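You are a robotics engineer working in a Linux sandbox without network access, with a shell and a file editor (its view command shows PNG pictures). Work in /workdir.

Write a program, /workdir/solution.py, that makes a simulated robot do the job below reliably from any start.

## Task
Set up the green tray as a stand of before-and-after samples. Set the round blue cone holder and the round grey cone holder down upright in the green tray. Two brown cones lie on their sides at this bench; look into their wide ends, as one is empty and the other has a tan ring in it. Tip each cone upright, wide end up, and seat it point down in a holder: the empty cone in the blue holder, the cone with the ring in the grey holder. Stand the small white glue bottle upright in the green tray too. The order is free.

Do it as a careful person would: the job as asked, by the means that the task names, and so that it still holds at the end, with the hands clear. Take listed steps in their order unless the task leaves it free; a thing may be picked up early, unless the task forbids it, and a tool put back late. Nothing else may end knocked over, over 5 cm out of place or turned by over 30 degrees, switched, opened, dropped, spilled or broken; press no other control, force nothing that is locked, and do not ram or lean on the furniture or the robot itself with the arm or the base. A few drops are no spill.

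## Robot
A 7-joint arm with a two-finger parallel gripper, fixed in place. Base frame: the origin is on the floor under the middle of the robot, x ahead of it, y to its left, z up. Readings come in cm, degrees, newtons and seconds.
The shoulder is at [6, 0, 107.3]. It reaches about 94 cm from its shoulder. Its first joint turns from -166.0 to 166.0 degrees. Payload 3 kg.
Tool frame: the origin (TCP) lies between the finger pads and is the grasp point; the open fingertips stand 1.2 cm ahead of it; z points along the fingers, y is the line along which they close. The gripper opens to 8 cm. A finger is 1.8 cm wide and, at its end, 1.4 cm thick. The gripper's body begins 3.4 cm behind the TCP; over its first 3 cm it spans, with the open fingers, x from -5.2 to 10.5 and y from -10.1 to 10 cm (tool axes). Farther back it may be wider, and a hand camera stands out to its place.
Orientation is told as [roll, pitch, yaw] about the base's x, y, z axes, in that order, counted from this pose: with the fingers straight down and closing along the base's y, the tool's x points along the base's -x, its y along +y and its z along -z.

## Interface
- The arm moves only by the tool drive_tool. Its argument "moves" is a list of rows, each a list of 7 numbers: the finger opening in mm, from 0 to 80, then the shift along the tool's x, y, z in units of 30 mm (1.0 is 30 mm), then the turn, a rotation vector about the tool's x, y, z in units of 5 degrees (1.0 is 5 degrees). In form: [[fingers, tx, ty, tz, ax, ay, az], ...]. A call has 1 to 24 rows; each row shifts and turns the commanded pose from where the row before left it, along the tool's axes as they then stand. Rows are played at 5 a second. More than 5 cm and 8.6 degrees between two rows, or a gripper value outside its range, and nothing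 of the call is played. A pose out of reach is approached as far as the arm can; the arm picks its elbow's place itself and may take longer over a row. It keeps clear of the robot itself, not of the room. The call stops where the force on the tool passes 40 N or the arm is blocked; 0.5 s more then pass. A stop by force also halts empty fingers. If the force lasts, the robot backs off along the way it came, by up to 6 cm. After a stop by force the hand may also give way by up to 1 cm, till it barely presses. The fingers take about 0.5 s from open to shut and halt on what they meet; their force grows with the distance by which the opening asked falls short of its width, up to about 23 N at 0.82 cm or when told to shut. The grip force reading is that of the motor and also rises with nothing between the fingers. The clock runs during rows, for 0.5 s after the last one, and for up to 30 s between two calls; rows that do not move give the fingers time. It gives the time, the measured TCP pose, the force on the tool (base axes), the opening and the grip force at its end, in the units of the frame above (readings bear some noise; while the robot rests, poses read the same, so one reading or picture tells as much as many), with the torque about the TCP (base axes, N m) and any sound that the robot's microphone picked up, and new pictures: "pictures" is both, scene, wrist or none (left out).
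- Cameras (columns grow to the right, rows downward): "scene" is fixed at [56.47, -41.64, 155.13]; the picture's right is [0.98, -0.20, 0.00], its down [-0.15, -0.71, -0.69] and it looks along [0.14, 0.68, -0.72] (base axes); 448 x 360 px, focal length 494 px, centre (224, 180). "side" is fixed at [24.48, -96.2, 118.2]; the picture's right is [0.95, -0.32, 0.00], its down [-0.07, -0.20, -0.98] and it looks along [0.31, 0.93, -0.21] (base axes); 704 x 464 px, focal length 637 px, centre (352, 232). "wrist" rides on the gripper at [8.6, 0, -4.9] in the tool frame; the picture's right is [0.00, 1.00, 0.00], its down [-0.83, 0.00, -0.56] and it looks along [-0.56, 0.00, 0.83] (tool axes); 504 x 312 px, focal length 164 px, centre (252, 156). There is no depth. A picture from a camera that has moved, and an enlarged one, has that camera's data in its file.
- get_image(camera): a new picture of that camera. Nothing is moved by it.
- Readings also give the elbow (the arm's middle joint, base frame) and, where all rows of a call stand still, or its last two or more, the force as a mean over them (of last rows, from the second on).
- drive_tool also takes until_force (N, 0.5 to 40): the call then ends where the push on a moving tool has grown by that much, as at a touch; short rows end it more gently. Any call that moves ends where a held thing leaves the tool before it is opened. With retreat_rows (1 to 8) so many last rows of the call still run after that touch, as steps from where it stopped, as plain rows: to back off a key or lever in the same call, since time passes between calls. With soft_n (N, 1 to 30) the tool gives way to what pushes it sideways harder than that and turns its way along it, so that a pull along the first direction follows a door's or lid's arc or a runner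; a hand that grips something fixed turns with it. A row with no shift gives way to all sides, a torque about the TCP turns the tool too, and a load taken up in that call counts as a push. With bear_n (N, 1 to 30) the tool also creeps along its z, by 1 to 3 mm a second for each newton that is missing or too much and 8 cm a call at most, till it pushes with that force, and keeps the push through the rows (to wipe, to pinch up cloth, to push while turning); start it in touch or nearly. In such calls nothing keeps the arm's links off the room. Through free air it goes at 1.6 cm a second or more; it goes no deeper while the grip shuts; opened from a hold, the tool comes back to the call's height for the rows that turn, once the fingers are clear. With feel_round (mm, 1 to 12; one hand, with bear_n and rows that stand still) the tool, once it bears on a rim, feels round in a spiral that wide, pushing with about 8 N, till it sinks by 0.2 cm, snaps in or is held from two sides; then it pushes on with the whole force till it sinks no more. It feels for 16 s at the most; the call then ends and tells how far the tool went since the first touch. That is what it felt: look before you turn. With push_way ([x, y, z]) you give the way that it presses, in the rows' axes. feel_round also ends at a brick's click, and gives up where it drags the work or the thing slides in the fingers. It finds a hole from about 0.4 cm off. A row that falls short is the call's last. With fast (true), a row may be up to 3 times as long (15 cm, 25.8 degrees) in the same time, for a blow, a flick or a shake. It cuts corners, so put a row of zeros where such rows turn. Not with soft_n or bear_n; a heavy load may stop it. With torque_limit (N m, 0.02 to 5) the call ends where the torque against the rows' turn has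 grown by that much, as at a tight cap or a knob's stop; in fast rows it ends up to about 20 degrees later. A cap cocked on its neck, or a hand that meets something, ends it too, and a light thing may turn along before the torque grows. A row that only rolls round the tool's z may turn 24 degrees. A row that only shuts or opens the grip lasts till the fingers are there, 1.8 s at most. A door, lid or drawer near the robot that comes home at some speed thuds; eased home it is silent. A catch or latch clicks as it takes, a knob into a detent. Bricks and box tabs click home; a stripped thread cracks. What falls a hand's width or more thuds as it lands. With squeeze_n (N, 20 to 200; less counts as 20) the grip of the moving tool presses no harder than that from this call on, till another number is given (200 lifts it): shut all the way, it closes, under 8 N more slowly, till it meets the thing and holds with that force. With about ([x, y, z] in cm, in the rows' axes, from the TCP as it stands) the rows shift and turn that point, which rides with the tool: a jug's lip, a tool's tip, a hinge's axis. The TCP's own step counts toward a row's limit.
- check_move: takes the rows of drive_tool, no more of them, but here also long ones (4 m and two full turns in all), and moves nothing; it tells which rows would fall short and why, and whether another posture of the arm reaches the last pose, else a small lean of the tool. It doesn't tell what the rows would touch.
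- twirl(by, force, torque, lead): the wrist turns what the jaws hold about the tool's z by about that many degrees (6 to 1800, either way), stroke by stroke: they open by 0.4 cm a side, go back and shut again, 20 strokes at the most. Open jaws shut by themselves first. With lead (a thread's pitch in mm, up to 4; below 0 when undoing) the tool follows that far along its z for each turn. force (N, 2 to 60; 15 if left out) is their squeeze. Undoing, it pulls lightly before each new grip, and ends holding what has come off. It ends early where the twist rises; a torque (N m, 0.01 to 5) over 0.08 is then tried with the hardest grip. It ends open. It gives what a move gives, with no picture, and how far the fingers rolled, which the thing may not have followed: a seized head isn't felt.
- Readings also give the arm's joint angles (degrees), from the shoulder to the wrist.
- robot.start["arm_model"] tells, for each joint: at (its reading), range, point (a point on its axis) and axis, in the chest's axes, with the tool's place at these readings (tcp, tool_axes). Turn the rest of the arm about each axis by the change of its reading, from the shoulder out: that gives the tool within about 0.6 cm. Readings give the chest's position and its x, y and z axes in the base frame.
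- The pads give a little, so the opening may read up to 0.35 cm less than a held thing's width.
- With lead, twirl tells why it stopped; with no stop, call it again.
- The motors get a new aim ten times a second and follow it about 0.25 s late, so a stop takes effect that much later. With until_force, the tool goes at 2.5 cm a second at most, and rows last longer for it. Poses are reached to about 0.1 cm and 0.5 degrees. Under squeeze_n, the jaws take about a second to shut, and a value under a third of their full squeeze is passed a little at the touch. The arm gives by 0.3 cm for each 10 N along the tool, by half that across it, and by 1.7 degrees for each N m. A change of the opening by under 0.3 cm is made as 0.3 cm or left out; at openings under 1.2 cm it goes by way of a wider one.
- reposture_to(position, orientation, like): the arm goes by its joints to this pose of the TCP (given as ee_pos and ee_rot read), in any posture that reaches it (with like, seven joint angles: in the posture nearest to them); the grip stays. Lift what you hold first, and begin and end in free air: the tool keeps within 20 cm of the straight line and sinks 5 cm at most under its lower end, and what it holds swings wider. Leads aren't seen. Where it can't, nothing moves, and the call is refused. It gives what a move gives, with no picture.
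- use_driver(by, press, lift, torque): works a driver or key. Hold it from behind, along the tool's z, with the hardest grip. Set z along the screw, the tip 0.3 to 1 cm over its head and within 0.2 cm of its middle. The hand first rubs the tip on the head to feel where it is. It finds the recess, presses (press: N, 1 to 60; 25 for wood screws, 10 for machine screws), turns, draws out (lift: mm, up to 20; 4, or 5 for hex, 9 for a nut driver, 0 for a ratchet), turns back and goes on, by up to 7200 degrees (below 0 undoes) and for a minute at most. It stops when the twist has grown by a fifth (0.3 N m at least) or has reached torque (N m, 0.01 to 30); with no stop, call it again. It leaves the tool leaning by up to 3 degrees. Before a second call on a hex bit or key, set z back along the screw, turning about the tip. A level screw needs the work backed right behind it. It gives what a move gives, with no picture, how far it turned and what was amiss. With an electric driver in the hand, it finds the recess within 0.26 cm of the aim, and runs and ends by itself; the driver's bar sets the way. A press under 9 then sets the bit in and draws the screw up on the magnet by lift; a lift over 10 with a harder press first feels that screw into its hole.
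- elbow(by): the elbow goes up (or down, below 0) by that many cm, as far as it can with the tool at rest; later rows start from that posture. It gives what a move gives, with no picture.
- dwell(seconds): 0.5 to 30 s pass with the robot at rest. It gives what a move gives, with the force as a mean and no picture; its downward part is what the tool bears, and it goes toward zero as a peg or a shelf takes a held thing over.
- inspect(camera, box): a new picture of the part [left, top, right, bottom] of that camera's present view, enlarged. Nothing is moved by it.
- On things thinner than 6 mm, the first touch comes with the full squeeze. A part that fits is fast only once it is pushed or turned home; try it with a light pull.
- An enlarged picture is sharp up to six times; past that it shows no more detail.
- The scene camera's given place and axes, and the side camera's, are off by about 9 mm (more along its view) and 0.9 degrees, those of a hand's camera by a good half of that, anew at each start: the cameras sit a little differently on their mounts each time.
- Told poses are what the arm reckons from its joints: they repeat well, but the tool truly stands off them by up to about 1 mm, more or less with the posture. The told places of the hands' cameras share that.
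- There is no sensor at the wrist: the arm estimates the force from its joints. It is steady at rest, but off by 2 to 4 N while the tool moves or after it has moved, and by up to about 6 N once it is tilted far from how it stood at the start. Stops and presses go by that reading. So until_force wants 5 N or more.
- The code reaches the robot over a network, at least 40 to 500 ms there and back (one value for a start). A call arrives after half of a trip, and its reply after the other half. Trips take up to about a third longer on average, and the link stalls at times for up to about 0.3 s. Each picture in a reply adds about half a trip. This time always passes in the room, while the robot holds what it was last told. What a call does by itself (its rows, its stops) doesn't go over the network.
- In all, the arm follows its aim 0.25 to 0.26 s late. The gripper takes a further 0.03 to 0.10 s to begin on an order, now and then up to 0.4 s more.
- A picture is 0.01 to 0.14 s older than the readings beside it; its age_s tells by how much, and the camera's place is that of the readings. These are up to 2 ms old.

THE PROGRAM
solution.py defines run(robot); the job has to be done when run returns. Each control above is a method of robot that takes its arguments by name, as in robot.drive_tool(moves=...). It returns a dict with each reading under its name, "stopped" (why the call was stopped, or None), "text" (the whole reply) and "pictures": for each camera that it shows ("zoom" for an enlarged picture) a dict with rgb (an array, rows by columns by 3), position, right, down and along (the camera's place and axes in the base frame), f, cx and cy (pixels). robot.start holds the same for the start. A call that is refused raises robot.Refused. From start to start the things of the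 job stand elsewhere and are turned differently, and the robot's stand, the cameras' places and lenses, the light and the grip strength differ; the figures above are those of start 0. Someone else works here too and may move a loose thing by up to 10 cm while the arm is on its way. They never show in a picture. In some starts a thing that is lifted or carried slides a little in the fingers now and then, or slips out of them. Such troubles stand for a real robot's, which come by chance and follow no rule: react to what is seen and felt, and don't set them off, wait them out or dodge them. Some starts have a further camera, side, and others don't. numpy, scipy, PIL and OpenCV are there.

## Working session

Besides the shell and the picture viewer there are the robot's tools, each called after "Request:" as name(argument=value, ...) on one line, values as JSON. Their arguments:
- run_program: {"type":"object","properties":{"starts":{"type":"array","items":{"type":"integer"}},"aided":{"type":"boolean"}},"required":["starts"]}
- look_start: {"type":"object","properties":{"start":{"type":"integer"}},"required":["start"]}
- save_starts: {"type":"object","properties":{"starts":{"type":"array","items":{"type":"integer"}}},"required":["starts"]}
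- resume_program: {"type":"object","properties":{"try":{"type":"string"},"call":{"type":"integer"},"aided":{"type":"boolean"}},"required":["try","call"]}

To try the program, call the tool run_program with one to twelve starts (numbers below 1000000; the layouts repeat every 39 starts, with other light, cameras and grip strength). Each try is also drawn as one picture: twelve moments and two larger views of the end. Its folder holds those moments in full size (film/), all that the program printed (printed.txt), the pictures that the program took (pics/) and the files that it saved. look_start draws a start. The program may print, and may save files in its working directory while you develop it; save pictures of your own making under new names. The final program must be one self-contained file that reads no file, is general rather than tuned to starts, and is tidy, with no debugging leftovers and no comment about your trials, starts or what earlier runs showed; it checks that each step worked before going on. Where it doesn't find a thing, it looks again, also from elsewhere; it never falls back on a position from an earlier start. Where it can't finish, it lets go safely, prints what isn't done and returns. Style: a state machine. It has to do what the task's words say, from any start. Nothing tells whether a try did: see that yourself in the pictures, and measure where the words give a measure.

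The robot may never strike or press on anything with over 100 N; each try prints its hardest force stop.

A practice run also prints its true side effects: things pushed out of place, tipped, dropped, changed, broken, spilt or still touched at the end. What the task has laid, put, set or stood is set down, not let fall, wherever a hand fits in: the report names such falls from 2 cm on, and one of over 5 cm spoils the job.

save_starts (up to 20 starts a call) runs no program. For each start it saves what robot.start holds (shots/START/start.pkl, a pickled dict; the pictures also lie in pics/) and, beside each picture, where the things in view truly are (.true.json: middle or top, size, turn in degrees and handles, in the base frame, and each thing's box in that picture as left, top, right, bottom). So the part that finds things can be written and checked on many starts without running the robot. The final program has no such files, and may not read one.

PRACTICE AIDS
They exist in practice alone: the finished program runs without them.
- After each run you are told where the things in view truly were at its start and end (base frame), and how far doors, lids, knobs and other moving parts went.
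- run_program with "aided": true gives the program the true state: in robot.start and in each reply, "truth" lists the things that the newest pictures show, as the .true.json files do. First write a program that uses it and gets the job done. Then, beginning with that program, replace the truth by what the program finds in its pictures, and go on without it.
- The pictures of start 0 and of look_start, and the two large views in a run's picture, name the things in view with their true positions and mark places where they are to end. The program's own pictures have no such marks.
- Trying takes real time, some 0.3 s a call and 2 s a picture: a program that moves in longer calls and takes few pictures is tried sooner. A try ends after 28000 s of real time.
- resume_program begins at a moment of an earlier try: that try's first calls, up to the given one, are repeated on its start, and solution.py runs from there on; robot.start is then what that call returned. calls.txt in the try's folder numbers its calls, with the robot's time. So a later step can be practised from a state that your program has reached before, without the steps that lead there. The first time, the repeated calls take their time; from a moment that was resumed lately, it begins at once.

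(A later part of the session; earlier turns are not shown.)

```bash
cd /workdir && cat runs/065_start1025/dev.txt | cut -c1-220; cat src/e_plan.py
```

```text
[('RLIMIT_AS', (-1, -1)), ('RLIMIT_CPU', (-1, -1)), ('RLIMIT_DATA', (-1, -1)), ('RLIMIT_RSS', (-1, -1))]
survey   -> PLAN     t=273 cpu=0.0 pic=0 M120/139 [-0.34 -0.69 -0.77 -0.07 -0.22 -0.2 ] 2880
      green tray [12.91 66.02 77.5 ] 
      blue holder [12.91 57.51 78.  ] 
      grey holder [ 7.53 74.1  78.  ] 
      glue bottle [12.9  66.17 80.8 ] 
      ring cone [ 7.54 74.05 80.79] 
      empty cone [13.11 57.5  81.26] 
plan     -> APPROACH t=273 cpu=0.9 pic=0 M133/148 empty cone final=1 | r58.9 a82 z86.4 tilt23 to144 | r58.8 a82 z85.9 tilt24 to140
approach -> GRASP    t=277 cpu=0.2 pic=1 M136/148  op 7.97 q [ 97  34 -26  86  24  85  24]
grasp    -> CARRY    t=286 cpu=0.1 pic=2 M136/148 op 6.97
      track blue holder HIDDEN 
carry    -> CARRY    t=289 cpu=0.2 pic=3 M137/148  op 6.97 q [ 98  30 -23 100  25  75  22]
carry    -> PLACE    t=290 cpu=0.2 pic=4 M142/148  op 6.97 q [ 99  30 -23 100  25  75  22]
      touch z=86.39 [-1.1, -0.8, 1.4]
      touch z=86.39 [-0.7, 0.1, 1.9]
place    -> PLAN     t=299 cpu=0.2 pic=5 M142/148  op 7.97 q [ 94  33 -22  87  24  84  22]
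plan     -> REVIEW   t=299 cpu=0.0 pic=5 M142/148 
review   -> PLAN     t=306 cpu=0.4 pic=7 M143/148 [-0.34 -0.69 -0.77 -0.07 -0.22 -0.2 ] 2880
      green tray [12.88 66.02 77.5 ] 
      blue holder [12.79 57.56 78.  ] 
      grey holder [ 7.53 74.1  78.  ] 
      glue bottle [12.93 65.96 80.8 ] 
      ring cone [ 7.41 74.13 80.76] 
      empty cone [12.85 57.63 80.84] 
plan     -> LEAVE    t=306 cpu=0.0 pic=7 M143/148 
leave    -> None     t=306 cpu=0.0 pic=7 M143/148 


# ---------------------------------------------------------------- grips

@dataclass
class Grips:
    """Tool poses in a thing's frame, by kind and by copy. The copies of one kind differ by a
    turn about the thing's axis that makes no difference to where it is set down."""
    poses: np.ndarray
    turns: np.ndarray       # of the copies
    cost: np.ndarray
    risk: np.ndarray        # of losing the thing, if it is to go further than a short, low shift

    def only(self, kinds):
        return Grips(self.poses[kinds], self.turns, self.cost[kinds], self.risk[kinds])


def clear_grips(shape, poses, cost, risk, copy_turns):
    poses = turn("z", copy_turns) @ poses[:, None]
    way_in = [HAND_BODY.gaps(poses.reshape(-1, 4, 4) @ shift(z=-back), shape.points) for back in (0, 2, 4)]
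    cost = cost[:, None] + 0.3 * crowding(np.min(way_in, 0), 0.25, 1.0).reshape(poses.shape[:2])
    return Grips(poses, copy_turns, cost, risk).only(np.isfinite(cost).any(1))


def side_grips(shape, flats, stances, turns, copy_turns):
    """Grips square across a thing's axis, best on its flats. A stance is the tool's tilt from that
    axis, the TCP's height, and how far the TCP stays short of the axis."""
    stance, bearing, flip = grid(np.arange(len(stances)), turns, [0.0, 180.0])
    tilt, height, short = np.array(stances)[stance].T
    poses = (turn("z", bearing) @ shift(-short, 0.0, height) @ turn("y", -tilt)
             @ FINGERS_DOWN @ turn("z", flip))
    shallow = np.maximum(short - PAD_MIDDLE, 0.0)
    cost = 0.01 * tilt + 5.0 * shallow + excess(height, 5.0, 2.0)
    grips = clear_grips(shape, poses, cost, np.where(shallow < 0.2, excess(height, 5.0, 1.0), np.inf), copy_turns)
    askew = np.radians(heading(grips.poses[..., :3, 1]) - 90.0)
    grips.cost += 0.8 * np.sin(askew * flats / 2) ** 2
    return grips


def rim_grips():
    """Grips on two opposite flats of a cone, with the pads astride the rim of its mouth."""
    tilt, flip = grid([24.0, 32.0, 40.0, 48.0, 55.0, 62.0, 71.0], [0.0, 180.0])
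    poses = (shift(-1.05, 0.0, CONE_LENGTH - 0.1) @ turn("y", -tilt) @ FINGERS_DOWN
             @ turn("z", flip) @ shift(z=-PAD_MIDDLE))
    return clear_grips(CONE, poses, ((tilt - 40.0) / 25.0) ** 2, np.zeros(len(tilt)), np.arange(6) * 60.0)


GRIP_WIDTHS = {HOLDER: (4.0, 6.6), CONE: (5.6, 7.6), BOTTLE: (0.8, 3.9)}     # openings that mean a hold
NOZZLE_WIDTHS = (0.1, 1.6)


@cache
def grips_for(shape):
    if shape is CONE:
        return rim_grips()
    if shape is HOLDER:
        stances = [(0, 3.7, 0.0), (12, 3.7, 0.05), (24, 3.9, 0.1), (34, 4.1, 0.2), (44, 4.3, 0.3),
                   (55, 4.0, 0.3), (69, 4.3, 0.47), (74, 4.6, 0.47),            # for a holder that lies
                   *itertools.product((34, 42, 50), (4.9,), (0.5, 0.8, 1.05))]  # for one at the end of reach
        return side_grips(HOLDER, 6, stances, np.arange(4) * 15.0, np.arange(6) * 60.0)
    stances = [*itertools.product((32, 40, 48, 56), (3.6, 4.3), (0.2,)),
               (63, 4.4, 0.47), (72, 4.6, 0.47), (80, 7.2, 0.45),           # for a bottle that lies
               *itertools.product((36, 44, 52), (4.6,), (0.45, 0.8)),       # for one at the end of reach
               *itertools.product((26, 38, 50), (7.5,), (0.2, 0.6))]        # on its cap
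    return side_grips(BOTTLE, 2, stances, [0.0], np.arange(24) * 15.0)


def askew_picks(shape, pose):
    """Grips across a thing that lies on its side, and for each pick its kind, tool pose and cost.
    The fingers may come down askew to the thing, since they turn it square as they shut."""
    tilts, heights = (range(45, 136, 9), (1.4, 3.0, 4.4, 6.9)) if shape is BOTTLE else (range(63, 118, 9), (3.6,))
    grips = side_grips(shape, 2, list(itertools.product(tilts, heights, (0.5, 0.95))), [-90.0], np.zeros(1))
    kinds, skews = grid(np.arange(len(grips.poses)), [0.0, 20.0, -20.0, 40.0, -40.0])
    tools = pose @ grips.poses[kinds, 0]
    tools[:, :3, :3] = (turn("z", skews) @ tools)[:, :3, :3]
    gaps = HAND_ON_ITS_WAY_IN.gaps(tools, apply(pose, shape.points))
    return grips, kinds, tools, crowding(gaps) + (skews / 20.0) ** 2


def nozzle_picks(pose):
    """Grips on top of a bottle that stands just out of reach, and for each pick its kind, tool pose and cost.
    The fingers may come in to one side of the nozzle, since they tilt the bottle over as they shut."""
    stances = list(itertools.product((38, 44, 50, 56), (9.2, 9.7, 10.1), (0.3, 0.55, 0.75)))
    grips = side_grips(BOTTLE, 2, stances, [0.0], np.arange(12) * 30.0)
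    kinds, asides, tilts = grid(np.arange(len(grips.poses)), np.arange(-60.0, 61.0, 4.0),
                                np.outer([1, -1], [0.0, 8.0, 14.0, 16.0, 18.0, 20.0]).ravel())
    edge = shift(y=-BOTTLE_FOOT * np.sign(tilts))
    tools = (shift(*pose[:3, 3]) @ turn("z", polar(pose[:3, 3])[1] + asides)
             @ edge @ turn("x", tilts) @ inverse(edge) @ grips.poses[kinds, 0])
    return grips, kinds, tools, 0.1 * np.abs(tilts) + excess(np.abs(tilts), 15.0, 2.5)


# ---------------------------------------------------------------- the job

SHAPES = {"green tray": TRAY, "grey holder": HOLDER, "blue holder": HOLDER, "glue bottle": BOTTLE,
          "ring cone": CONE, "empty cone": CONE, "first cone": CONE, "second cone": CONE}
COLOURS = {"green tray": GREEN, "grey holder": GREY, "blue holder": BLUE, "glue bottle": WHITE,
           **{name: BROWN for name, shape in SHAPES.items() if shape is CONE}}
SEATS = {"ring cone": "grey holder", "empty cone": "blue holder"}
JOBS = ("grey holder", "ring cone", "blue holder", "empty cone", "glue bottle")
SPOTS = box([-5.6, 0.0, 5.6], [-8.2, 0.0, 8.2], [TRAY_FLOOR])
LIFT = 1.0
MOST_TRIES = 10                         # for each thing
REGRIP_COST, RELAY_COST, UNDONE_COST = 4.0, 12.0, 100.0
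EASY_REACH = 86.0                       # from the shoulder, seen from above
HOOK_DEPTH = 1.8                        # of a cone's point in the holder that it tows


class Scene:
    """Where the things of the job are, and the points of the furniture round them."""

    def __init__(self):
        self.poses = {}
        self.furniture = np.empty((0, 3))
        self.bench = np.empty((0, 2))       # points known to lie on the bench
        self.failures = []                  # tool poses that did not work out
        self.tries = Counter()              # how often the hand has gone for each thing
        self.fallen = set()                 # things that have slipped and not been set down since

    def doubt(self, tools):
        """What tool poses cost more for being like those that failed."""
        cost = np.zeros(tools.shape[:-2])
        for failed in self.failures:
            local = inverse(failed) @ tools
            cost += 4.0 * ((np.linalg.norm(local[..., :3, 3], axis=-1) < 2.0)
                           & (np.trace(local, axis1=-2, axis2=-1) > 3.85))
        return cost

    def supposing(self, name, pose):
        """The scene as it would be with a thing at another pose."""
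        scene = copy.copy(self)
        scene.poses = {**self.poses, name: pose}
        return scene

    def things(self, *without):
        return [(SHAPES[name], pose) for name, pose in self.poses.items() if name not in without]

    def middle(self, name):
        return SHAPES[name].middle_at(self.poses[name])

    def points(self, *without):
        return np.vstack([self.furniture] + [apply(pose, shape.points) for shape, pose in self.things(*without)])

    def in_tray(self, points):
        local = apply(inverse(self.poses["green tray"]), points)
        return np.all(np.abs(local[..., :2]) < TRAY_INNER + 0.5, -1)

    def floor(self, points):
        return BENCH_Z + TRAY_FLOOR * self.in_tray(points)

    def spots(self, origin):
        """Places in the tray for an upright thing, each turned to face the shoulder. They lie away
        from its origin, so that a thing that has fallen into the tray isn't left where it fell."""
        points = apply(self.poses["green tray"], SPOTS)
        points = points[np.linalg.norm(points - origin[:3, 3], axis=1) > 6.0]
        return shift(*points.T) @ turn("z", polar(points)[1])

    def free_places(self, name, pose):
        """Some poses on free bench for a thing to rest as it does at a pose, and their costs."""
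        shape = SHAPES[name]
        middle, edges = shape.middle_at(pose), ConvexHull(self.bench).equations
        spots = middle + box(*[np.arange(-30.0, 30.1, 3.0)] * 2, [0.0])
        inside = -(spots[:, :2] @ edges[:, :2].T + edges[:, 2]).max(1)
        spots = spots[(inside > 0.5 * shape.radius) & ~self.in_tray(spots)]
        turns = [0.0] if lean(pose) < 10 else np.arange(-150.0, 181.0, 30.0)
        spot, angle = grid(np.arange(len(spots)), turns)
        places = (shift(*spots[spot].T) @ turn("z", angle) @ shift(*-middle)
                  @ shift(z=BENCH_Z - shape.lowest(pose)) @ pose)
        cost = (crowding(shape.gaps(places, self.points(name)), 1.5, 3.0)
                + excess(polar(spots[spot])[0], 76.0, 5.0) + 0.08 * np.linalg.norm(spots[spot] - middle, axis=1))
        order = np.argsort(cost)[:min(14 * len(turns), np.isfinite(cost).sum())]
        return places[order], cost[order]

    def headroom(self, name, pose):
        """How high a thing at a pose is over the bench or the tray's floor."""
        return SHAPES[name].lowest(pose) - self.floor(pose[None, :3, 3])[0]

    def at_rest(self, name, pose):
        """Where a thing comes to rest on the bench or the tray's floor if it is let go at a pose."""
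        if SHAPES[name] is CONE:
            pose = shift(*CONE.middle_at(pose)) @ resting(CONE, 90.0 - CONE_SLOPE, heading(pose[:3, 2]) + 90.0)
        elif lean(pose) < 25:
            pose = pose @ twist(-swing_and_twist(pose)[0])
        return shift(z=-self.headroom(name, pose)) @ pose

    def is_covered(self, name):
        """Whether this is a holder with its cone in it."""
        return any(holder == name and self.is_done(cone) for cone, holder in SEATS.items())

    def is_done(self, name):
        pose = self.poses.get(name)
        if pose is None or name in self.fallen:
            return False
        if name not in SEATS:
            foot = pose[None, :3, 3]
            return bool(self.in_tray(foot)[0] and lean(pose) < 4 and foot[0, 2] < self.floor(foot)[0] + 0.5)
        if not self.is_done(SEATS[name]):
            return False
        point = (inverse(self.poses[SEATS[name]]) @ pose)[:3, 3]
        return bool(np.hypot(*point[:2]) < 1.0 and point[2] < CONE_SEAT + 0.35 and lean(pose) < 7)


@dataclass
class Move:
    """Take a thing from its origin with a grip (the tool in its frame) and set it down at a goal."""
    name: str
    origin: np.ndarray
    grip: np.ndarray
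    goal: np.ndarray
    final: bool                 # the goal is in the tray, not a place to grip the thing anew
    pull: np.ndarray = None     # for a cone that is to hook its holder at the goal and tow it this way

    @property
    def over_goal(self):
        """The tool's pose before it lowers the thing; an upright cone has to clear its holder."""
        over_holder = self.name in SEATS and (self.final or self.pull is not None)
        return shift(z=HOLDER_HEIGHT + 1.0 if over_holder else 1.5) @ self.goal @ self.grip

    @property
    def widths(self):
        """The openings between which the fingers hold the thing with this grip."""
        by_nozzle = SHAPES[self.name] is BOTTLE and self.grip[2, 3] > 8.5
        return NOZZLE_WIDTHS if by_nozzle else GRIP_WIDTHS[SHAPES[self.name]]

    def slid_to(self, grip):
        """The move after the thing has slid in the fingers. The tool's pose at the origin stays."""
        return replace(self, origin=self.origin @ self.grip @ inverse(grip), grip=grip)

    def back(self, scene):
        """The move that puts the thing back where it was."""
        goal = scene.at_rest(self.name, self.origin)
        if SHAPES[self.name] is CONE:
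            goal = shift(z=max(-scene.headroom(self.name, self.origin), 0.0)) @ self.origin
        return Move(self.name, self.origin, self.grip, goal, False)


class Options:
    """The ways to pick one thing up and to set it down at any of some targets."""

    def __init__(self, scene, name, targets, fixed, final=True, grips=None):
        self.scene, self.name, self.targets, self.final = scene, name, targets, final
        self.grips, pose = grips or grips_for(SHAPES[name]), scene.poses[name]
        tools = pose @ self.grips.poses
        self.picks = Stances(tools, scene.floor(pose[None, :3, 3]), fixed, self.grips.cost + scene.doubt(tools))
        tools = targets[:, None, None] @ self.grips.poses
        cost = scene.doubt(tools) + (self.grips.risk[:, None] if final else 0.0)
        self.places = Stances(tools, scene.floor(targets[:, :3, 3])[:, None, None], fixed, cost)

    def crowding(self, other, pose):
        """What the picks and the places cost more with another thing at that pose."""
        points = apply(pose, SHAPES[other].points)
        places = self.places.crowding(points)
        if other != SEATS.get(self.name):
            places += crowding(SHAPES[self.name].gaps(self.targets, points), 0.8, 3.0)[:, None, None]
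        return self.picks.crowding(points), places

    def best_move(self, picks, places):
        """The cheapest pair of a pick and a place that has a route between them."""
        rolling = np.abs(self.picks.roll[:, :, None] - self.places.roll[:, :, None])
        cost = picks[:, :, None] + places[:, :, None] + 0.008 * rolling
        points = self.scene.points(self.name)
        for _ in range(6):
            target, kind, pick, place = np.unravel_index(cost.argmin(), cost.shape)
            if np.isinf(cost[target, kind, pick, place]):
                break
            grip = self.grips.poses[kind, pick]
            goal = self.places.tools[target, kind, place] @ inverse(grip)
            move = Move(self.name, self.scene.poses[self.name], grip, goal, self.final)
            if routes(shift(z=LIFT) @ self.picks.tools[kind, pick], self.picks.roll[kind, pick],
                      move.over_goal, points, SHAPES[self.name], inverse(grip)):
                return move
            cost += 1.0 * ((np.abs(self.picks.roll - self.picks.roll[kind, pick]) < 45)[:, :, None]
                           & (np.abs(self.places.roll - self.places.roll[target, kind, place]) < 45)[:, :, None])
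            cost[target, kind, pick, place] = np.inf
        return None


class Planner:
    """Finds the order, the spots in the tray and the grips that leave the most room throughout."""

    def __init__(self, scene):
        self.scene = scene
        self.names = [name for name in JOBS if name in scene.poses]
        workable = [name for name in self.names if scene.is_done(name) or scene.tries[name] < MOST_TRIES]
        self.open = [name for name in workable if not scene.is_done(name) and SEATS.get(name, name) in workable]
        fixed = scene.points(*self.open)

        # A thing's place 0 is where it is; a cone's place n + 1 is the seat in its holder's place n.
        self.places, self.options = {}, {}
        for name in self.names:
            targets = np.empty((0, 4, 4))
            if name in self.open:
                targets = (self.places[SEATS[name]] @ shift(z=CONE_SEAT) if name in SEATS
                           else scene.spots(scene.poses[name]))
                self.options[name] = Options(scene, name, targets, fixed)
            self.places[name] = np.vstack([scene.poses[name][None], targets])
        self.struck = set()     # things with their targets, or with None for a shift, that have no route
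        self.memory = {}

    @remembered
    def crowding(self, name, other, place):
        return self.options[name].crowding(other, self.places[other][place])

    def costs(self, name, state):
        """The costs of picks and places, with each thing at the place that the state gives."""
        picks, places = self.options[name].picks.cost, self.options[name].places.cost
        for other, place in zip(self.names, state):
            if other != name:
                more = self.crowding(name, other, place)
                picks, places = picks + more[0], places + more[1]
        return picks, places

    def steps(self, state):
        """Each possible next step: the cost to the job's end, the thing, its target, and if it goes direct."""
        at = dict(zip(self.names, state))
        waiting = [name for name in self.open if at[name] == 0]
        for name in waiting:
            if SEATS.get(name) in waiting:
                continue
            picks, places = self.costs(name, state)
            direct = (picks.min(1) + places.min(2)).min(1)
            first_pick = min(picks.min(), RELAY_COST) if can_relay(name, self.places[name][0]) else picks.min()
            regripped = (first_pick + REGRIP_COST * (1 + self.scene.tries[name] / 2)
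                         + (places + self.options[name].grips.cost.min(1, keepdims=True)).min((1, 2)))
            for target in [at[SEATS[name]]] if name in SEATS else range(len(direct)):
                if np.isfinite(regripped[target]):
                    rest = self.least_cost(tuple({**at, name: target + 1}.values()))
                    if (name, target) not in self.struck:
                        yield direct[target] + rest, name, target, True
                    if (name, None) not in self.struck:
                        yield regripped[target] + rest, name, target, False

    @remembered
    def least_cost(self, state):
        waiting = sum(name in self.open and place == 0 for name, place in zip(self.names, state))
        return min([UNDONE_COST * waiting] + [step[0] for step in self.steps(state)])

    def next_move(self):
        """The first move of the cheapest plan. A step with no route is struck out, and the plan is made anew."""
        state = (0,) * len(self.names)
        for cone, holder in SEATS.items():
            if cone in self.open and holder in self.open and np.isinf(self.options[holder].picks.cost.min()):
                move = self.tow_move(cone, holder, self.costs(cone, state)[0])
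                if move:
                    return move
        for _ in range(20):
            cost, name, target, direct = min(self.steps(state), default=(np.inf, None, None, None))
            if np.isinf(cost):
                break
            picks, places = self.costs(name, state)
            if direct:
                only = np.where(np.arange(len(places)) == target, 0.0, np.inf)[:, None, None]
                move = self.options[name].best_move(picks, places + only)
            else:
                move = shift_move(self.scene, name, places[target].min(1)) or relay_move(self.scene, name)
            if move:
                return move
            self.struck.add((name, target if direct else None))
            self.memory.pop("least_cost", None)
        return None

    def tow_move(self, cone, holder, picks):
        """Hook a holder that is out of reach with the point of its cone, to draw it nearer."""
        pose = self.scene.poses[holder]
        radius, bearing = polar(pose[:3, 3])
        if radius < EASY_REACH + 2.0 or lean(pose) > 10.0:
            return None
        slant, spin = grid(np.arange(0.0, 50.0, 7.0), [-20.0, 0.0, 20.0])
        depth = HOOK_DEPTH / np.maximum(np.tan(np.radians(slant + CONE_SLOPE)), 1.0)    # the flank clears the rim
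        hooks = (from_polar(radius, bearing, BENCH_Z + HOLDER_HEIGHT - depth)
                 @ turn("z", bearing) @ turn("y", -slant) @ turn("z", spin))
        options = Options(self.scene, cone, hooks, self.scene.points(cone), final=False)
        cost, points = options.places.cost + (slant[:, None, None] / 10.0) ** 2, self.scene.points(cone, holder)
        for reach, aside in itertools.product((EASY_REACH, EASY_REACH + 2.0), (0.0, 2.0, -2.0, 4.0, -4.0)):
            way = straight(np.eye(4), from_polar(reach, bearing + aside, pose[2, 3]) @ shift(*-pose[:3, 3]))
            if HOLDER.gaps(way @ pose, self.scene.points(holder)).min() > 1.0:
                towing = [Stances(pull @ options.places.tools, BENCH_Z, points, cost).cost for pull in way]
                move = options.best_move(picks, np.max(towing, 0))
                if move:
                    return replace(move, pull=way[-1])
        return None


def shift_move(scene, name, onward=0.0):
    """Lay a cone or stand another thing on free bench, where it can be gripped well for the way on."""
    pose = scene.poses[name]
    if name not in SEATS and lean(pose) > 10:
        pose = shift(*pose[:3, 3])
    targets, cost = scene.free_places(name, pose)
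    if not len(targets):
        return None
    options = Options(scene, name, targets, scene.points(name), final=False)
    places = options.places.cost
    cost = cost + ((places + options.grips.cost).min(2) + onward).min(1)
    return options.best_move(options.picks.cost, places + cost[:, None, None])


def can_relay(name, pose):
    """Whether there are grips for a relay: on a thing other than a cone that lies, or on a bottle's nozzle."""
    return name not in SEATS and lean(pose) > 45 or SHAPES[name] is BOTTLE and lean(pose) < 10


def relay_move(scene, name):
    """Bring a thing that lies or stands badly to where it can be gripped well. It is set down as it was."""
    shape, pose, points = SHAPES[name], scene.poses[name], scene.points(name)
    targets, cost = scene.free_places(name, pose)
    if not can_relay(name, pose) or not len(targets):
        return None
    onward = grips_for(shape)
    cost += Stances(targets[:, None, None] @ onward.poses, BENCH_Z, points, onward.cost).cost.min((1, 2))
    grips, kinds, tools, picks = nozzle_picks(pose) if lean(pose) < 10 else askew_picks(shape, pose)
    picks += grips.cost[kinds, 0] + scene.doubt(tools)
    picks = Stances(tools, scene.floor(pose[None, :3, 3]), points, picks).cost
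    for k in np.argsort(picks)[:min(10, np.isfinite(picks).sum())]:
        gripped = scene.supposing(name, tools[k] @ inverse(grips.poses[kinds[k], 0]))
        options = Options(gripped, name, targets, points, False, grips.only([kinds[k]]))
        this_pick = np.where(grips.turns == 0.0, options.picks.cost, np.inf)
        move = options.best_move(this_pick, options.places.cost + cost[:, None, None])
        if move and shift_move(scene.supposing(name, move.goal), name):
            return move
        if move:
            cost += 2.0 * (dot(targets[:, :3, 2], move.goal[:3, 2]) > 0.95)
    return None


def set_downs(scene, move):
    """Ways to set down a thing that is in the hand: as planned if that still fits, else at
    another good place, else back where it was, else on free bench."""
    name, back = move.name, move.back(scene)

    def best_of(moves, cost):
        goals = np.array([other.goal for other in moves])
        gaps = SHAPES[name].gaps(goals, scene.points(name, SEATS.get(name)))
        cost = cost + crowding(gaps, 0.4, 2.0) + scene.doubt(goals @ move.grip)
        cost = Stances(goals @ move.grip, scene.floor(goals[:, :3, 3]), scene.points(name), cost).cost
        return [moves[k] for k in np.argsort(cost)[:6] if np.isfinite(cost[k])]

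    places = move.goal[None]
    if move.final and name in SEATS:
        places = scene.poses[SEATS[name]][None] @ shift(z=CONE_SEAT) if scene.is_done(SEATS[name]) else []
    elif move.final:
        places = scene.spots(move.origin)
    elif move.pull is not None:
        offset = (scene.poses[SEATS[name]] - move.goal)[:2, 3]
        places = shift(*offset) @ places if np.linalg.norm(offset) < 1.5 else []
    turns = grips_for(SHAPES[name]).turns if move.final else [0.0]
    moves = [replace(move, goal=goal) for place in places for goal in place @ turn("z", turns)]
    cost = [np.dot(difference(other.goal, move.goal), [0.4, 0.03]) for other in moves]
    yield from best_of(moves + [back], np.array(cost + [20.0]))

    places, cost = scene.free_places(name, back.goal)
    if len(places):
        yield from best_of([replace(back, goal=place) for place in places], cost)
```

```bash
cd /workdir && cat src/g_eyes.py src/c_find.py
```

```text
# ---------------------------------------------------------------- the hand camera

Sight = Enum("Sight", "SAME MOVED HIDDEN GONE")
CONVINCING = {TRAY: 0.5, HOLDER: 0.58, CONE: 0.66, BOTTLE: 0.55}    # outline support that counts as found
UNUSUAL = 0.08                                                      # more is asked of a disturbed thing
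LOOKALIKE_TURNS = {TRAY: [0.0], HOLDER: [0.0, 20.0, -20.0], CONE: [0.0], BOTTLE: [0.0, 36.0, -36.0, 72.0, -72.0]}
MIDDLE_PART = np.array([0.18, 0.083, 0.82, 0.724])                  # of the picture, clear of the fingers


def tiles_round(point, reach):
    tiles = bench_grid(6.0, BENCH_Z).reshape(-1, 3)
    return tiles[(np.linalg.norm((tiles - point)[:, :2], axis=1) < reach) & (np.abs(polar(tiles)[0] - 72) < 31)]


WHOLE_BENCH = tiles_round(SHOULDER, np.inf)


class Eyes:
    """Takes the hand camera's pictures and keeps the scene in step with them."""

    def __init__(self, robot, arm, scene):
        self.robot, self.arm, self.scene = robot, arm, scene
        first = View(robot.start["pictures"]["wrist"])
        self.mount = inverse(arm.pose) @ first.told
        self.error = np.zeros(6)        # of the camera's told place on the hand
        self.cast = first.rough_cast()  # of its colours
        self.hunches = {}               # where each thing seemed to be in the last search for it

    def look(self, enlarged=False):
        pictures = [self.robot.get_image(camera="wrist")["pictures"]["wrist"]]
        if enlarged:
            part = (MIDDLE_PART * np.tile(pictures[0]["rgb"].shape[1::-1], 2)).round().astype(int).tolist()
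            pictures.append(self.robot.inspect(camera="wrist", box=part)["pictures"]["zoom"])
        views = [View(picture, self.mount, self.arm.opening) for picture in pictures]
        for view in views:
            view.camera = view.told @ small_motion(self.error)
            view.take_off(self.cast)
        return views

    def balance(self, views, bench):
        """Measure what is left of the colour cast at points that are mostly bare bench, and take it off."""
        cast = np.median(np.vstack([view.colours_at(bench) for view in views]), axis=0) - BARE_BENCH
        self.cast += cast
        for view in views:
            view.take_off(cast)

    def calibrate(self, views, spans):
        self.error, poses = calibrate(views, self.scene.things(), self.error, spans)
        self.scene.poses.update(zip(list(self.scene.poses), poses))

    def calibrate_on_tray(self, views):
        """Calibrate from several guesses of the tray's place and the camera's height, since the tray's
        parallel edges are easily confused. The result that explains both edges of its rim best is kept."""
        offsets, results = [-1.3, -0.4, 0.4, 1.3], []
        for x, y, depth in itertools.product(offsets, offsets, (-0.7, 0.9)):
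            guess = self.scene.poses["green tray"] @ shift(x, y)
            error, (tray,) = calibrate(views, [(TRAY, guess)], depth * np.eye(6)[2], (2.0, 1.2, 0.6, 0.3))
            results.append((refine(TRAY_WITH_RIM, tray, views, (), IN_PLACE, spans=(0.25,)).support, error, tray))
        _, self.error, self.scene.poses["green tray"] = max(results, key=lambda result: result[0])
        self.calibrate(views, (0.3,))

    def find(self, name, views, tiles, doubt=0.0, disturbed=False):
        """Search the tiles for a thing, and note its pose if it is there beyond the doubt. A disturbed
        thing may have toppled or be leaning; a cone may also lie on top of something, or have been
        pushed aside in its holder."""
        scene, shape, holder = self.scene, SHAPES[name], SEATS.get(name)
        others = scene.things(name)
        sharp = sum(view.frames(view.project(tiles)) & (view.scale(tiles) > 2.4) for view in views)
        tiles = tiles[sharp >= len(views) / 3.5]

        def matches(rests, blockers=others, tiles=tiles, **fitting):
            return search(shape, COLOURS[name], rests, views, tiles, scene.floor, blockers, **fitting)

        unusual = matches(TOPPLED[shape]) if disturbed else []
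        seats = [scene.poses[holder]] if holder in scene.poses else []
        if disturbed and holder:
            by_tray = tiles[np.linalg.norm(tiles - scene.middle("green tray"), axis=1) < 24.0]
            unusual += [fit for rests in PERCHED for fit in matches(rests, others, by_tray, **ASKEW)]
            seats += [scene.at_rest(holder, fit.pose) for fit in matches(SEATED, scene.things(name, holder))[:1]]
        fits = matches(AS_FOUND[shape]) + [replace(fit, support=fit.support - UNUSUAL) for fit in unusual]
        for seat in seats:
            blockers = [*scene.things(name, holder), (HOLDER, seat)]
            seated = refine(CONE, seat @ shift(z=CONE_SEAT), views, blockers, IN_SEAT)
            if seated.share > 0.5:
                fits.append(replace(seated, support=self.support(name, seated, views)))
        fits.sort(key=lambda fit: -fit.support)
        self.hunches[name] = [fit.pose[:3, 3] for fit in fits if fit.support > 0.3]
        if fits and disturbed and len(views) > 1:
            leaning = refine(shape, fits[0].pose, views, others, **ASKEW)
            sunk = scene.headroom(name, leaning.pose) < -0.4
            if not sunk and fits[0].support + 0.15 < leaning.support < 2.5 * fits[0].support:
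                fits[0] = replace(leaning, support=leaning.support - UNUSUAL)
        if not fits or fits[0].support < CONVINCING[shape] + doubt:
            return False
        scene.poses[name] = fits[0].pose
        if holder and lean(fits[0].pose) < 7 and not scene.is_done(name):
            scene.poses[holder] = scene.at_rest(holder, fits[0].pose)
        return True

    def track(self, name, views, closely=False):
        """Check that a thing is where it was. If it is looked at closely, its pose is measured
        anew, and it is searched for round there if need be."""
        scene, shape = self.scene, SHAPES[name]
        pose, middle, others = scene.poses[name], scene.middle(name), scene.things(name)
        if min(np.linalg.norm(view.camera[:3, 3] - middle) for view in views) > 40.0:
            return Sight.HIDDEN
        unmoved = refine(shape, pose, views, others, IN_PLACE, spans=(0.35, 0.25))
        if unmoved.share < (0.25 if closely or shape is TRAY else 0.6):
            return Sight.HIDDEN
        if not closely and self.support(name, unmoved, views) > CONVINCING[shape] - 0.25:
            return Sight.SAME
        freedom = IN_SEAT if shape is CONE and lean(pose) < 30 else ON_BENCH
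        starts = pose @ turn("z", LOOKALIKE_TURNS[shape] if lean(pose) < 30 else [0.0])
        fits = [refine(shape, start, views, others, freedom) for start in starts]
        best = max(fits + [replace(unmoved, support=unmoved.support - 0.03)], key=lambda fit: fit.support)
        if self.support(name, best, views) > CONVINCING[shape] - 0.1:
            if shape is HOLDER and lean(pose) < 30:
                shifted = shift(*(best.pose - pose)[:3, 3]) @ pose
                best.pose = shifted @ turn("z", socket_turn(shifted, views[0], others))
            scene.poses[name] = best.pose if closely else pose
        elif shape is TRAY or not closely or not self.find(name, views, tiles_round(middle, 14.0), doubt=0.08):
            return Sight.GONE
        if not closely and np.linalg.norm(shape.middle_at(best.pose) - middle) > 1.5:
            return Sight.GONE
        return Sight.MOVED if np.linalg.norm(scene.middle(name) - middle) > 1.0 else Sight.SAME

    def support(self, name, fit, views):
        share = colour_share(SHAPES[name], COLOURS[name], fit.pose, views, self.scene.things(name))
        return fit.support * min(1.0, 0.4 + 2.0 * share)

    def grip_now(self, name, grip, views):
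        """The grip as the pictures show it, if the thing has slid in the fingers."""
        shape, tool, others = SHAPES[name], views[0].tool, self.scene.things(name)
        unmoved, slid = 0.0, []
        for spin in turn("z", LOOKALIKE_TURNS[shape]):
            start = tool @ inverse(grip) @ spin
            fit = refine(shape, start, views, others, 0.1 * IN_FINGERS[shape], tool, (0.35, 0.25))
            unmoved = max(unmoved, fit.support)
            fit = refine(shape, start, views, others, IN_FINGERS[shape], tool, (1.2, 0.7, 0.35, 0.2))
            slid.append(replace(fit, pose=fit.pose @ inverse(spin)))
        fit = max(slid, key=lambda fit: fit.support)
        return inverse(fit.pose) @ tool if fit.support > max(CONVINCING[shape] - 0.1, unmoved + 0.1) else grip

    def ring_evidence(self, name, views):
        """How light and how little red a cone's mouth is, or None if it doesn't show.
        It is above zero for the tan ring and below zero for the dark brown inside."""
        view, pose = views[0], self.scene.poses[name]
        mouth = apply(pose, oval(2.1, CONE_LENGTH - 0.2))
        colours = view.colours_at(mouth, self.scene.things(name))
        if len(colours) < 0.7 * len(mouth) or unit(view.camera[:3, 3] - mouth.mean(0)) @ pose[:3, 2] < 0.5:
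            return None
        brightness, redness, _ = np.median(colours, axis=0)
        return brightness - 2.0 * redness - 2.2


# ---------------------------------------------------------------- finding things

def resting(shape, tilt, turns, roll=0.0):
    """Poses of a shape tilted on the level z = 0, with its middle over the origin."""
    tilted = turn("x", tilt) @ turn("z", roll) @ shift(*-shape.middle)
    return turn("z", turns) @ shift(z=-shape.lowest(tilted)) @ tilted


ALL_ROUND = np.arange(0.0, 360.0, 10.0)
AS_FOUND = {HOLDER: resting(HOLDER, 0.0, [0.0, 20.0, 40.0]),
            CONE: resting(CONE, 90.0 - CONE_SLOPE, ALL_ROUND),
            BOTTLE: resting(BOTTLE, 0.0, [0.0, 45.0, 90.0, 135.0])}
TOPPLED = {HOLDER: resting(HOLDER, 105.0, ALL_ROUND),
           CONE: resting(CONE, 180.0, ALL_ROUND[:6]),
           BOTTLE: resting(BOTTLE, 90.0, ALL_ROUND)}
SEATED = shift(z=CONE_SEAT) @ resting(CONE, 0.0, ALL_ROUND[:6])
PERCHED = [np.vstack([shift(z=height) @ turn("z", ALL_ROUND[::2]) @ turn("x", tilt) @ shift(*-CONE.middle)
                      for tilt in (30.0, 55.0, 80.0, 105.0)]) for height in (4.0, 7.0)]
LEVEL_STEP = 1.5
LEVELS = np.arange(0.5, 46.0, LEVEL_STEP)       # over the bench, at which furniture is looked for


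def bench_grid(step, z):
    """A square grid of points round the robot, as rows and columns."""
    ticks = np.arange(-122.0, 122.0, step)
    return np.stack(np.broadcast_arrays(ticks[:, None], ticks[None], z), -1)


def rough_tray(views):
    """The tray's pose from the largest green patch, or None if that is too small."""
    points = bench_grid(1.0, BENCH_Z + TRAY_HEIGHT - 1.0)
    green = (mean_likeness(views, GREEN, points)[0] > 0.4) & (polar(points)[0] < 100)
    labels = ndimage.label(ndimage.binary_opening(ndimage.binary_closing(green), iterations=2))[0]
    areas = np.bincount(labels.ravel(), minlength=2)[1:]
    if areas.max() < TRAY_OUTER.prod():
        return None
    middle, sides, angle = cv2.minAreaRect(points[labels == areas.argmax() + 1][:, :2].astype(np.float32))
    return shift(*middle, BENCH_Z) @ turn("z", angle + 90.0 * (sides[0] > sides[1]))


def rough_poses(shape, colour, rests, views, tiles, floor):
    """The best matches of a shape's outline and colour, within square tiles of 6 cm."""
    offsets = box(*[np.arange(-3.0, 3.0, 0.4)] * 2, [0.0])
    height = shape.middle_at(rests[0]) * UP
    core, surround = oval(0.12 * shape.radius, 0.0, corners=5), oval(1.1 * shape.radius, 0.0, corners=8)
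    matches = []
    for tile in tiles:
        spots = tile + offsets
        spots[:, 2] = floor(spots)
        likeness = mean_likeness(views, colour, spots[:, None] + height + core)[0].mean(1)
        if shape in BORDER_COLOURS:
            likeness -= mean_likeness(views, colour, spots[:, None] + height + surround)[0].mean(1) ** 2
        spots, likeness = spots[likeness > 0.4], likeness[likeness > 0.4]
        seeing = [view for view in views if view.frames(view.project(spots + height)).any()]
        for rest in rests if seeing else []:
            pose, edge, seen = shift(*spots[0]) @ rest, 0.0, 0.0
            for view in seeing:
                scale = view.scale(spots[0] + height)
                points, normals = outline(view, shape, pose, 0.7 * scale)
                pixels = view.project(apply(pose, points) + (spots - spots[0])[:, None])
                across = np.round(heading(normals) / 22.5).astype(int) % 8
                edges = view.edge_map(int(np.clip(0.28 * scale, 1, 4)))[(across, *view.cells(pixels))]
                framed = view.frames(pixels)
                edge, seen = edge + (edges * framed).mean(1), seen + framed.mean(1)
            score = edge / (seen + 1.5) * likeness ** 0.3       # a match counts more if more pictures show it
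            matches.append((score.max(), shift(*spots[score.argmax()]) @ rest))
    return [pose for _, pose in sorted(matches, key=lambda match: -match[0])]


def colour_share(shape, colour, pose, views, blockers):
    """How much of what shows of a shape has its colour; a half if nothing shows."""
    inner = apply(pose, shape.middle + 0.6 * (shape.points[::4] - shape.middle))
    likeness, count = mean_likeness(views, colour, inner, blockers)
    return likeness[count > 0].mean() if count.any() else 0.5


def search(shape, colour, rests, views, tiles, floor, blockers, tries=8, **fitting):
    """Good fits of a shape at different places in the tiles, the best first."""
    tried, fits = [], []
    for pose in rough_poses(shape, colour, rests, views, tiles, floor):
        middle = shape.middle_at(pose)
        if (sum(np.linalg.norm(middle - other) < 4.0 for other in tried) >= 2
                or any(other.gaps(there[None], middle[None])[0] < 1.0 for other, there in blockers)):
            continue
        tried.append(middle)
        fit = refine(shape, pose, views, blockers, **fitting)
        fit.support *= min(1.0, 2.0 * colour_share(shape, colour, fit.pose, views, blockers))
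        fit.support *= min(1.0, np.sqrt(fit.count / 50))        # a short outline fits by chance more easily
        fits.append(fit)
        if len(tried) == tries:
            break
    distinct = []
    for fit in sorted(fits, key=lambda fit: -fit.support):
        middles = [shape.middle_at(other.pose) for other in (fit, *distinct)]
        if fit.share > 0.5 and all(np.linalg.norm(middles[0] - other) > 4.0 for other in middles[1:]):
            distinct.append(fit)
    return distinct


def columns_of(colour, views, blockers, step, widest, least, blur=0):
    """For each cell of the bench that has a colour in all pictures, at the height where the thing is
    widest and give or take some pixels of blur, how far up over it the colour goes."""
    def alike(view, points):
        likeness = ndimage.maximum_filter(view.colour_map(colour), 2 * blur + 1)
        return likeness[view.cells(view.project(points))] > least

    feet = bench_grid(step, BENCH_Z + widest)
    taken, sightings = np.abs(polar(feet)[0] - 75.0) < 33.0, np.zeros(feet.shape[:2])
    for view in views:
        shown = view.shows(feet[taken], blockers)
        sightings[taken] += shown
        taken[taken] = alike(view, feet[taken]) | ~shown
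    taken = ndimage.binary_closing(taken & (sightings > 1), iterations=round(1.5 / step))
    taken = ndimage.binary_opening(taken, np.ones((round(4.5 / step),) * 2))
    columns = feet[taken][:, None] + (np.maximum(LEVELS, max(widest, 3.0)) - widest)[:, None] * UP
    likeness, count = mean_likeness(views, colour, columns)
    heights = np.zeros(taken.shape)
    heights[taken] = LEVEL_STEP * np.logical_and.accumulate((likeness > 0.45) | (count == 0), axis=1).sum(1)
    return heights


def shell_of(heights, step):
    """Points over the outside of columns that stand on the bench."""
    filled = LEVELS < heights[..., None]
    row, column, level = np.nonzero(filled & ~ndimage.binary_erosion(filled, border_value=1))
    return thinned(bench_grid(step, BENCH_Z)[row, column] + LEVELS[level, None] * UP, LEVEL_STEP)


def find_furniture(views, blockers):
    """Points round the tall wooden walls and the black bag that rise from the bench."""
    wall = columns_of(WOOD, views, blockers, step=0.5, widest=0.5, least=0.02, blur=2) > 15.0
    wall = np.where(ndimage.binary_closing(wall, iterations=12), np.inf, 0.0)
    bag = np.minimum(columns_of(BLACK, views, blockers, step=1.5, widest=6.5, least=0.15), BAG_HEIGHT + 0.5)
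    return np.vstack([shell_of(wall, step=0.5), shell_of(bag, step=1.5)])
```

```bash
cd /workdir && ls runs | sed 's/_.*//' | uniq -c | tail -20; cat > /tmp/z.py <<'E'
import glob,re,numpy as np
zs=[];tt=[]
for f in sorted(glob.glob('runs/0[4-6]*/dev.txt')):
    L=open(f).read().split('\n')
    rev=False;plan=None
    for i,l in enumerate(L):
        if l.startswith('review'): rev=True
        elif not l.startswith(' '): rev=False
        m=re.match(r'\s+(ring|empty) cone \[\s*(\S+)\s+(\S+)\s+([\d.]+)',l)
        if rev and m: zs.append((float(m.group(4)),f))
        m=re.match(r'plan .* (ring|empty) cone final=1 \|.*\| r\S+ a\S+ z([\d.]+)',l)
        if m: plan=float(m.group(2))
        elif l.startswith('plan'): plan=None
        m=re.match(r'\s+touch z=([\d.]+)',l)
        if m and plan and not L[i+1].startswith('      touch'): tt.append((round(float(m.group(1))-plan,2),f))
z=np.array([a for a,_ in zs]);print(len(z),np.percentile(z,[0,1,5,25,50,75,95,99,100]));print(sorted(zs)[-12:])
z=np.array([a for a,_ in tt]);print(len(z),np.percentile(z,[0,1,5,25,50,75,95,99,100]));print(sorted(tt)[-14:])
E
python /tmp/z.py; grep -n "CONE_SEAT =" -r src; diff /tmp/src_063/e_plan.py src/e_plan.py | head -60
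```

```text
     12 038
      3 039
     12 040
      1 041
      1 042
      1 043
     12 044
      1 045
      2 046
     12 047
      2 048
      2 049
      1 050
      6 051
     12 052
     12 053
      4 054
     12 063
      1 064
      1 065
157 [76.75   77.15   80.698  80.72   80.74   80.76   80.78   80.8288 81.24  ]
[(80.78, 'runs/044_start371/dev.txt'), (80.78, 'runs/052_start386/dev.txt'), (80.78, 'runs/052_start394/dev.txt'), (80.78, 'runs/053_start406/dev.txt'), (80.78, 'runs/063_start1096/dev.txt'), (80.79, 'runs/053_start399/dev.txt'), (80.79, 'runs/063_start1111/dev.txt'), (80.8, 'runs/044_start367/dev.txt'), (80.81, 'runs/053_start400/dev.txt'), (80.82, 'runs/053_start400/dev.txt'), (80.84, 'runs/065_start1025/dev.txt'), (81.24, 'runs/063_start1025/dev.txt')]
152 [-5.9    -0.2243 -0.15   -0.07   -0.01    0.06    0.2635  0.5978  2.75  ]
[(0.18, 'runs/064_start1083/dev.txt'), (0.2, 'runs/063_start1002/dev.txt'), (0.23, 'runs/053_start396/dev.txt'), (0.23, 'runs/063_start1111/dev.txt'), (0.24, 'runs/040_start350/dev.txt'), (0.25, 'runs/052_start395/dev.txt'), (0.28, 'runs/048_start377/dev.txt'), (0.31, 'runs/051_start109/dev.txt'), (0.37, 'runs/063_start1111/dev.txt'), (0.38, 'runs/044_start368/dev.txt'), (0.4, 'runs/063_start1025/dev.txt'), (0.49, 'runs/065_start1025/dev.txt'), (0.71, 'runs/044_start368/dev.txt'), (2.75, 'runs/052_start395/dev.txt')]
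src/a_geometry.py:36:CONE_SEAT = 0.45                        # height of a seated cone's point over the holder's foot
58,59c58,59
<                    (55, 4.0, 0.3), (75, 3.5, 0.3), (95, 3.3, 0.3)]
<         stances += itertools.product((34, 42, 50), (4.9,), (0.5, 0.8, 1.05))
---
>                    (55, 4.0, 0.3), (69, 4.3, 0.47), (74, 4.6, 0.47),            # for a holder that lies
>                    *itertools.product((34, 42, 50), (4.9,), (0.5, 0.8, 1.05))]  # for one at the end of reach
68,72c68,72
< def askew_picks(pose):
<     """Grips across a bottle that lies on its side, and for each pick its kind, tool pose and cost.
<     The fingers may come down askew to the bottle, since they turn it square as they shut."""
<     stances = list(itertools.product(range(45, 136, 9), (1.4, 3.0, 4.4, 6.9), (0.5, 0.95)))
<     grips = side_grips(BOTTLE, 2, stances, [-90.0], np.zeros(1))
---
> def askew_picks(shape, pose):
>     """Grips across a thing that lies on its side, and for each pick its kind, tool pose and cost.
>     The fingers may come down askew to the thing, since they turn it square as they shut."""
>     tilts, heights = (range(45, 136, 9), (1.4, 3.0, 4.4, 6.9)) if shape is BOTTLE else (range(63, 118, 9), (3.6,))
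>     grips = side_grips(shape, 2, list(itertools.product(tilts, heights, (0.5, 0.95))), [-90.0], np.zeros(1))
76c76
<     gaps = HAND_ON_ITS_WAY_IN.gaps(tools, apply(pose, BOTTLE.points))
---
>     gaps = HAND_ON_ITS_WAY_IN.gaps(tools, apply(pose, shape.points))
200c200
<         return bool(np.hypot(*point[:2]) < 1.0 and point[2] < CONE_SEAT + 0.8 and lean(pose) < 7)
---
>         return bool(np.hypot(*point[:2]) < 1.0 and point[2] < CONE_SEAT + 0.35 and lean(pose) < 7)
322c322
<             first_pick = min(picks.min(), RELAY_COST) if SHAPES[name] is BOTTLE else picks.min()
---
>             first_pick = min(picks.min(), RELAY_COST) if can_relay(name, self.places[name][0]) else picks.min()
397a398,402
> def can_relay(name, pose):
>     """Whether there are grips for a relay: on a thing other than a cone that lies, or on a bottle's nozzle."""
>     return name not in SEATS and lean(pose) > 45 or SHAPES[name] is BOTTLE and lean(pose) < 10
> 
> 
399,400c404,405
<     """Bring a bottle that lies or stands badly to where it can be gripped well. It is set down as it was."""
<     pose, points = scene.poses[name], scene.points(name)
---
>     """Bring a thing that lies or stands badly to where it can be gripped well. It is set down as it was."""
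>     shape, pose, points = SHAPES[name], scene.poses[name], scene.points(name)
402c407
<     if SHAPES[name] is not BOTTLE or 10 <= lean(pose) < 45 or not len(targets):
---
>     if not can_relay(name, pose) or not len(targets):
404c409
<     onward = grips_for(BOTTLE)
---
>     onward = grips_for(shape)
406c411
<     grips, kinds, tools, picks = nozzle_picks(pose) if lean(pose) < 10 else askew_picks(pose)
---
>     grips, kinds, tools, picks = nozzle_picks(pose) if lean(pose) < 10 else askew_picks(shape, pose)
```

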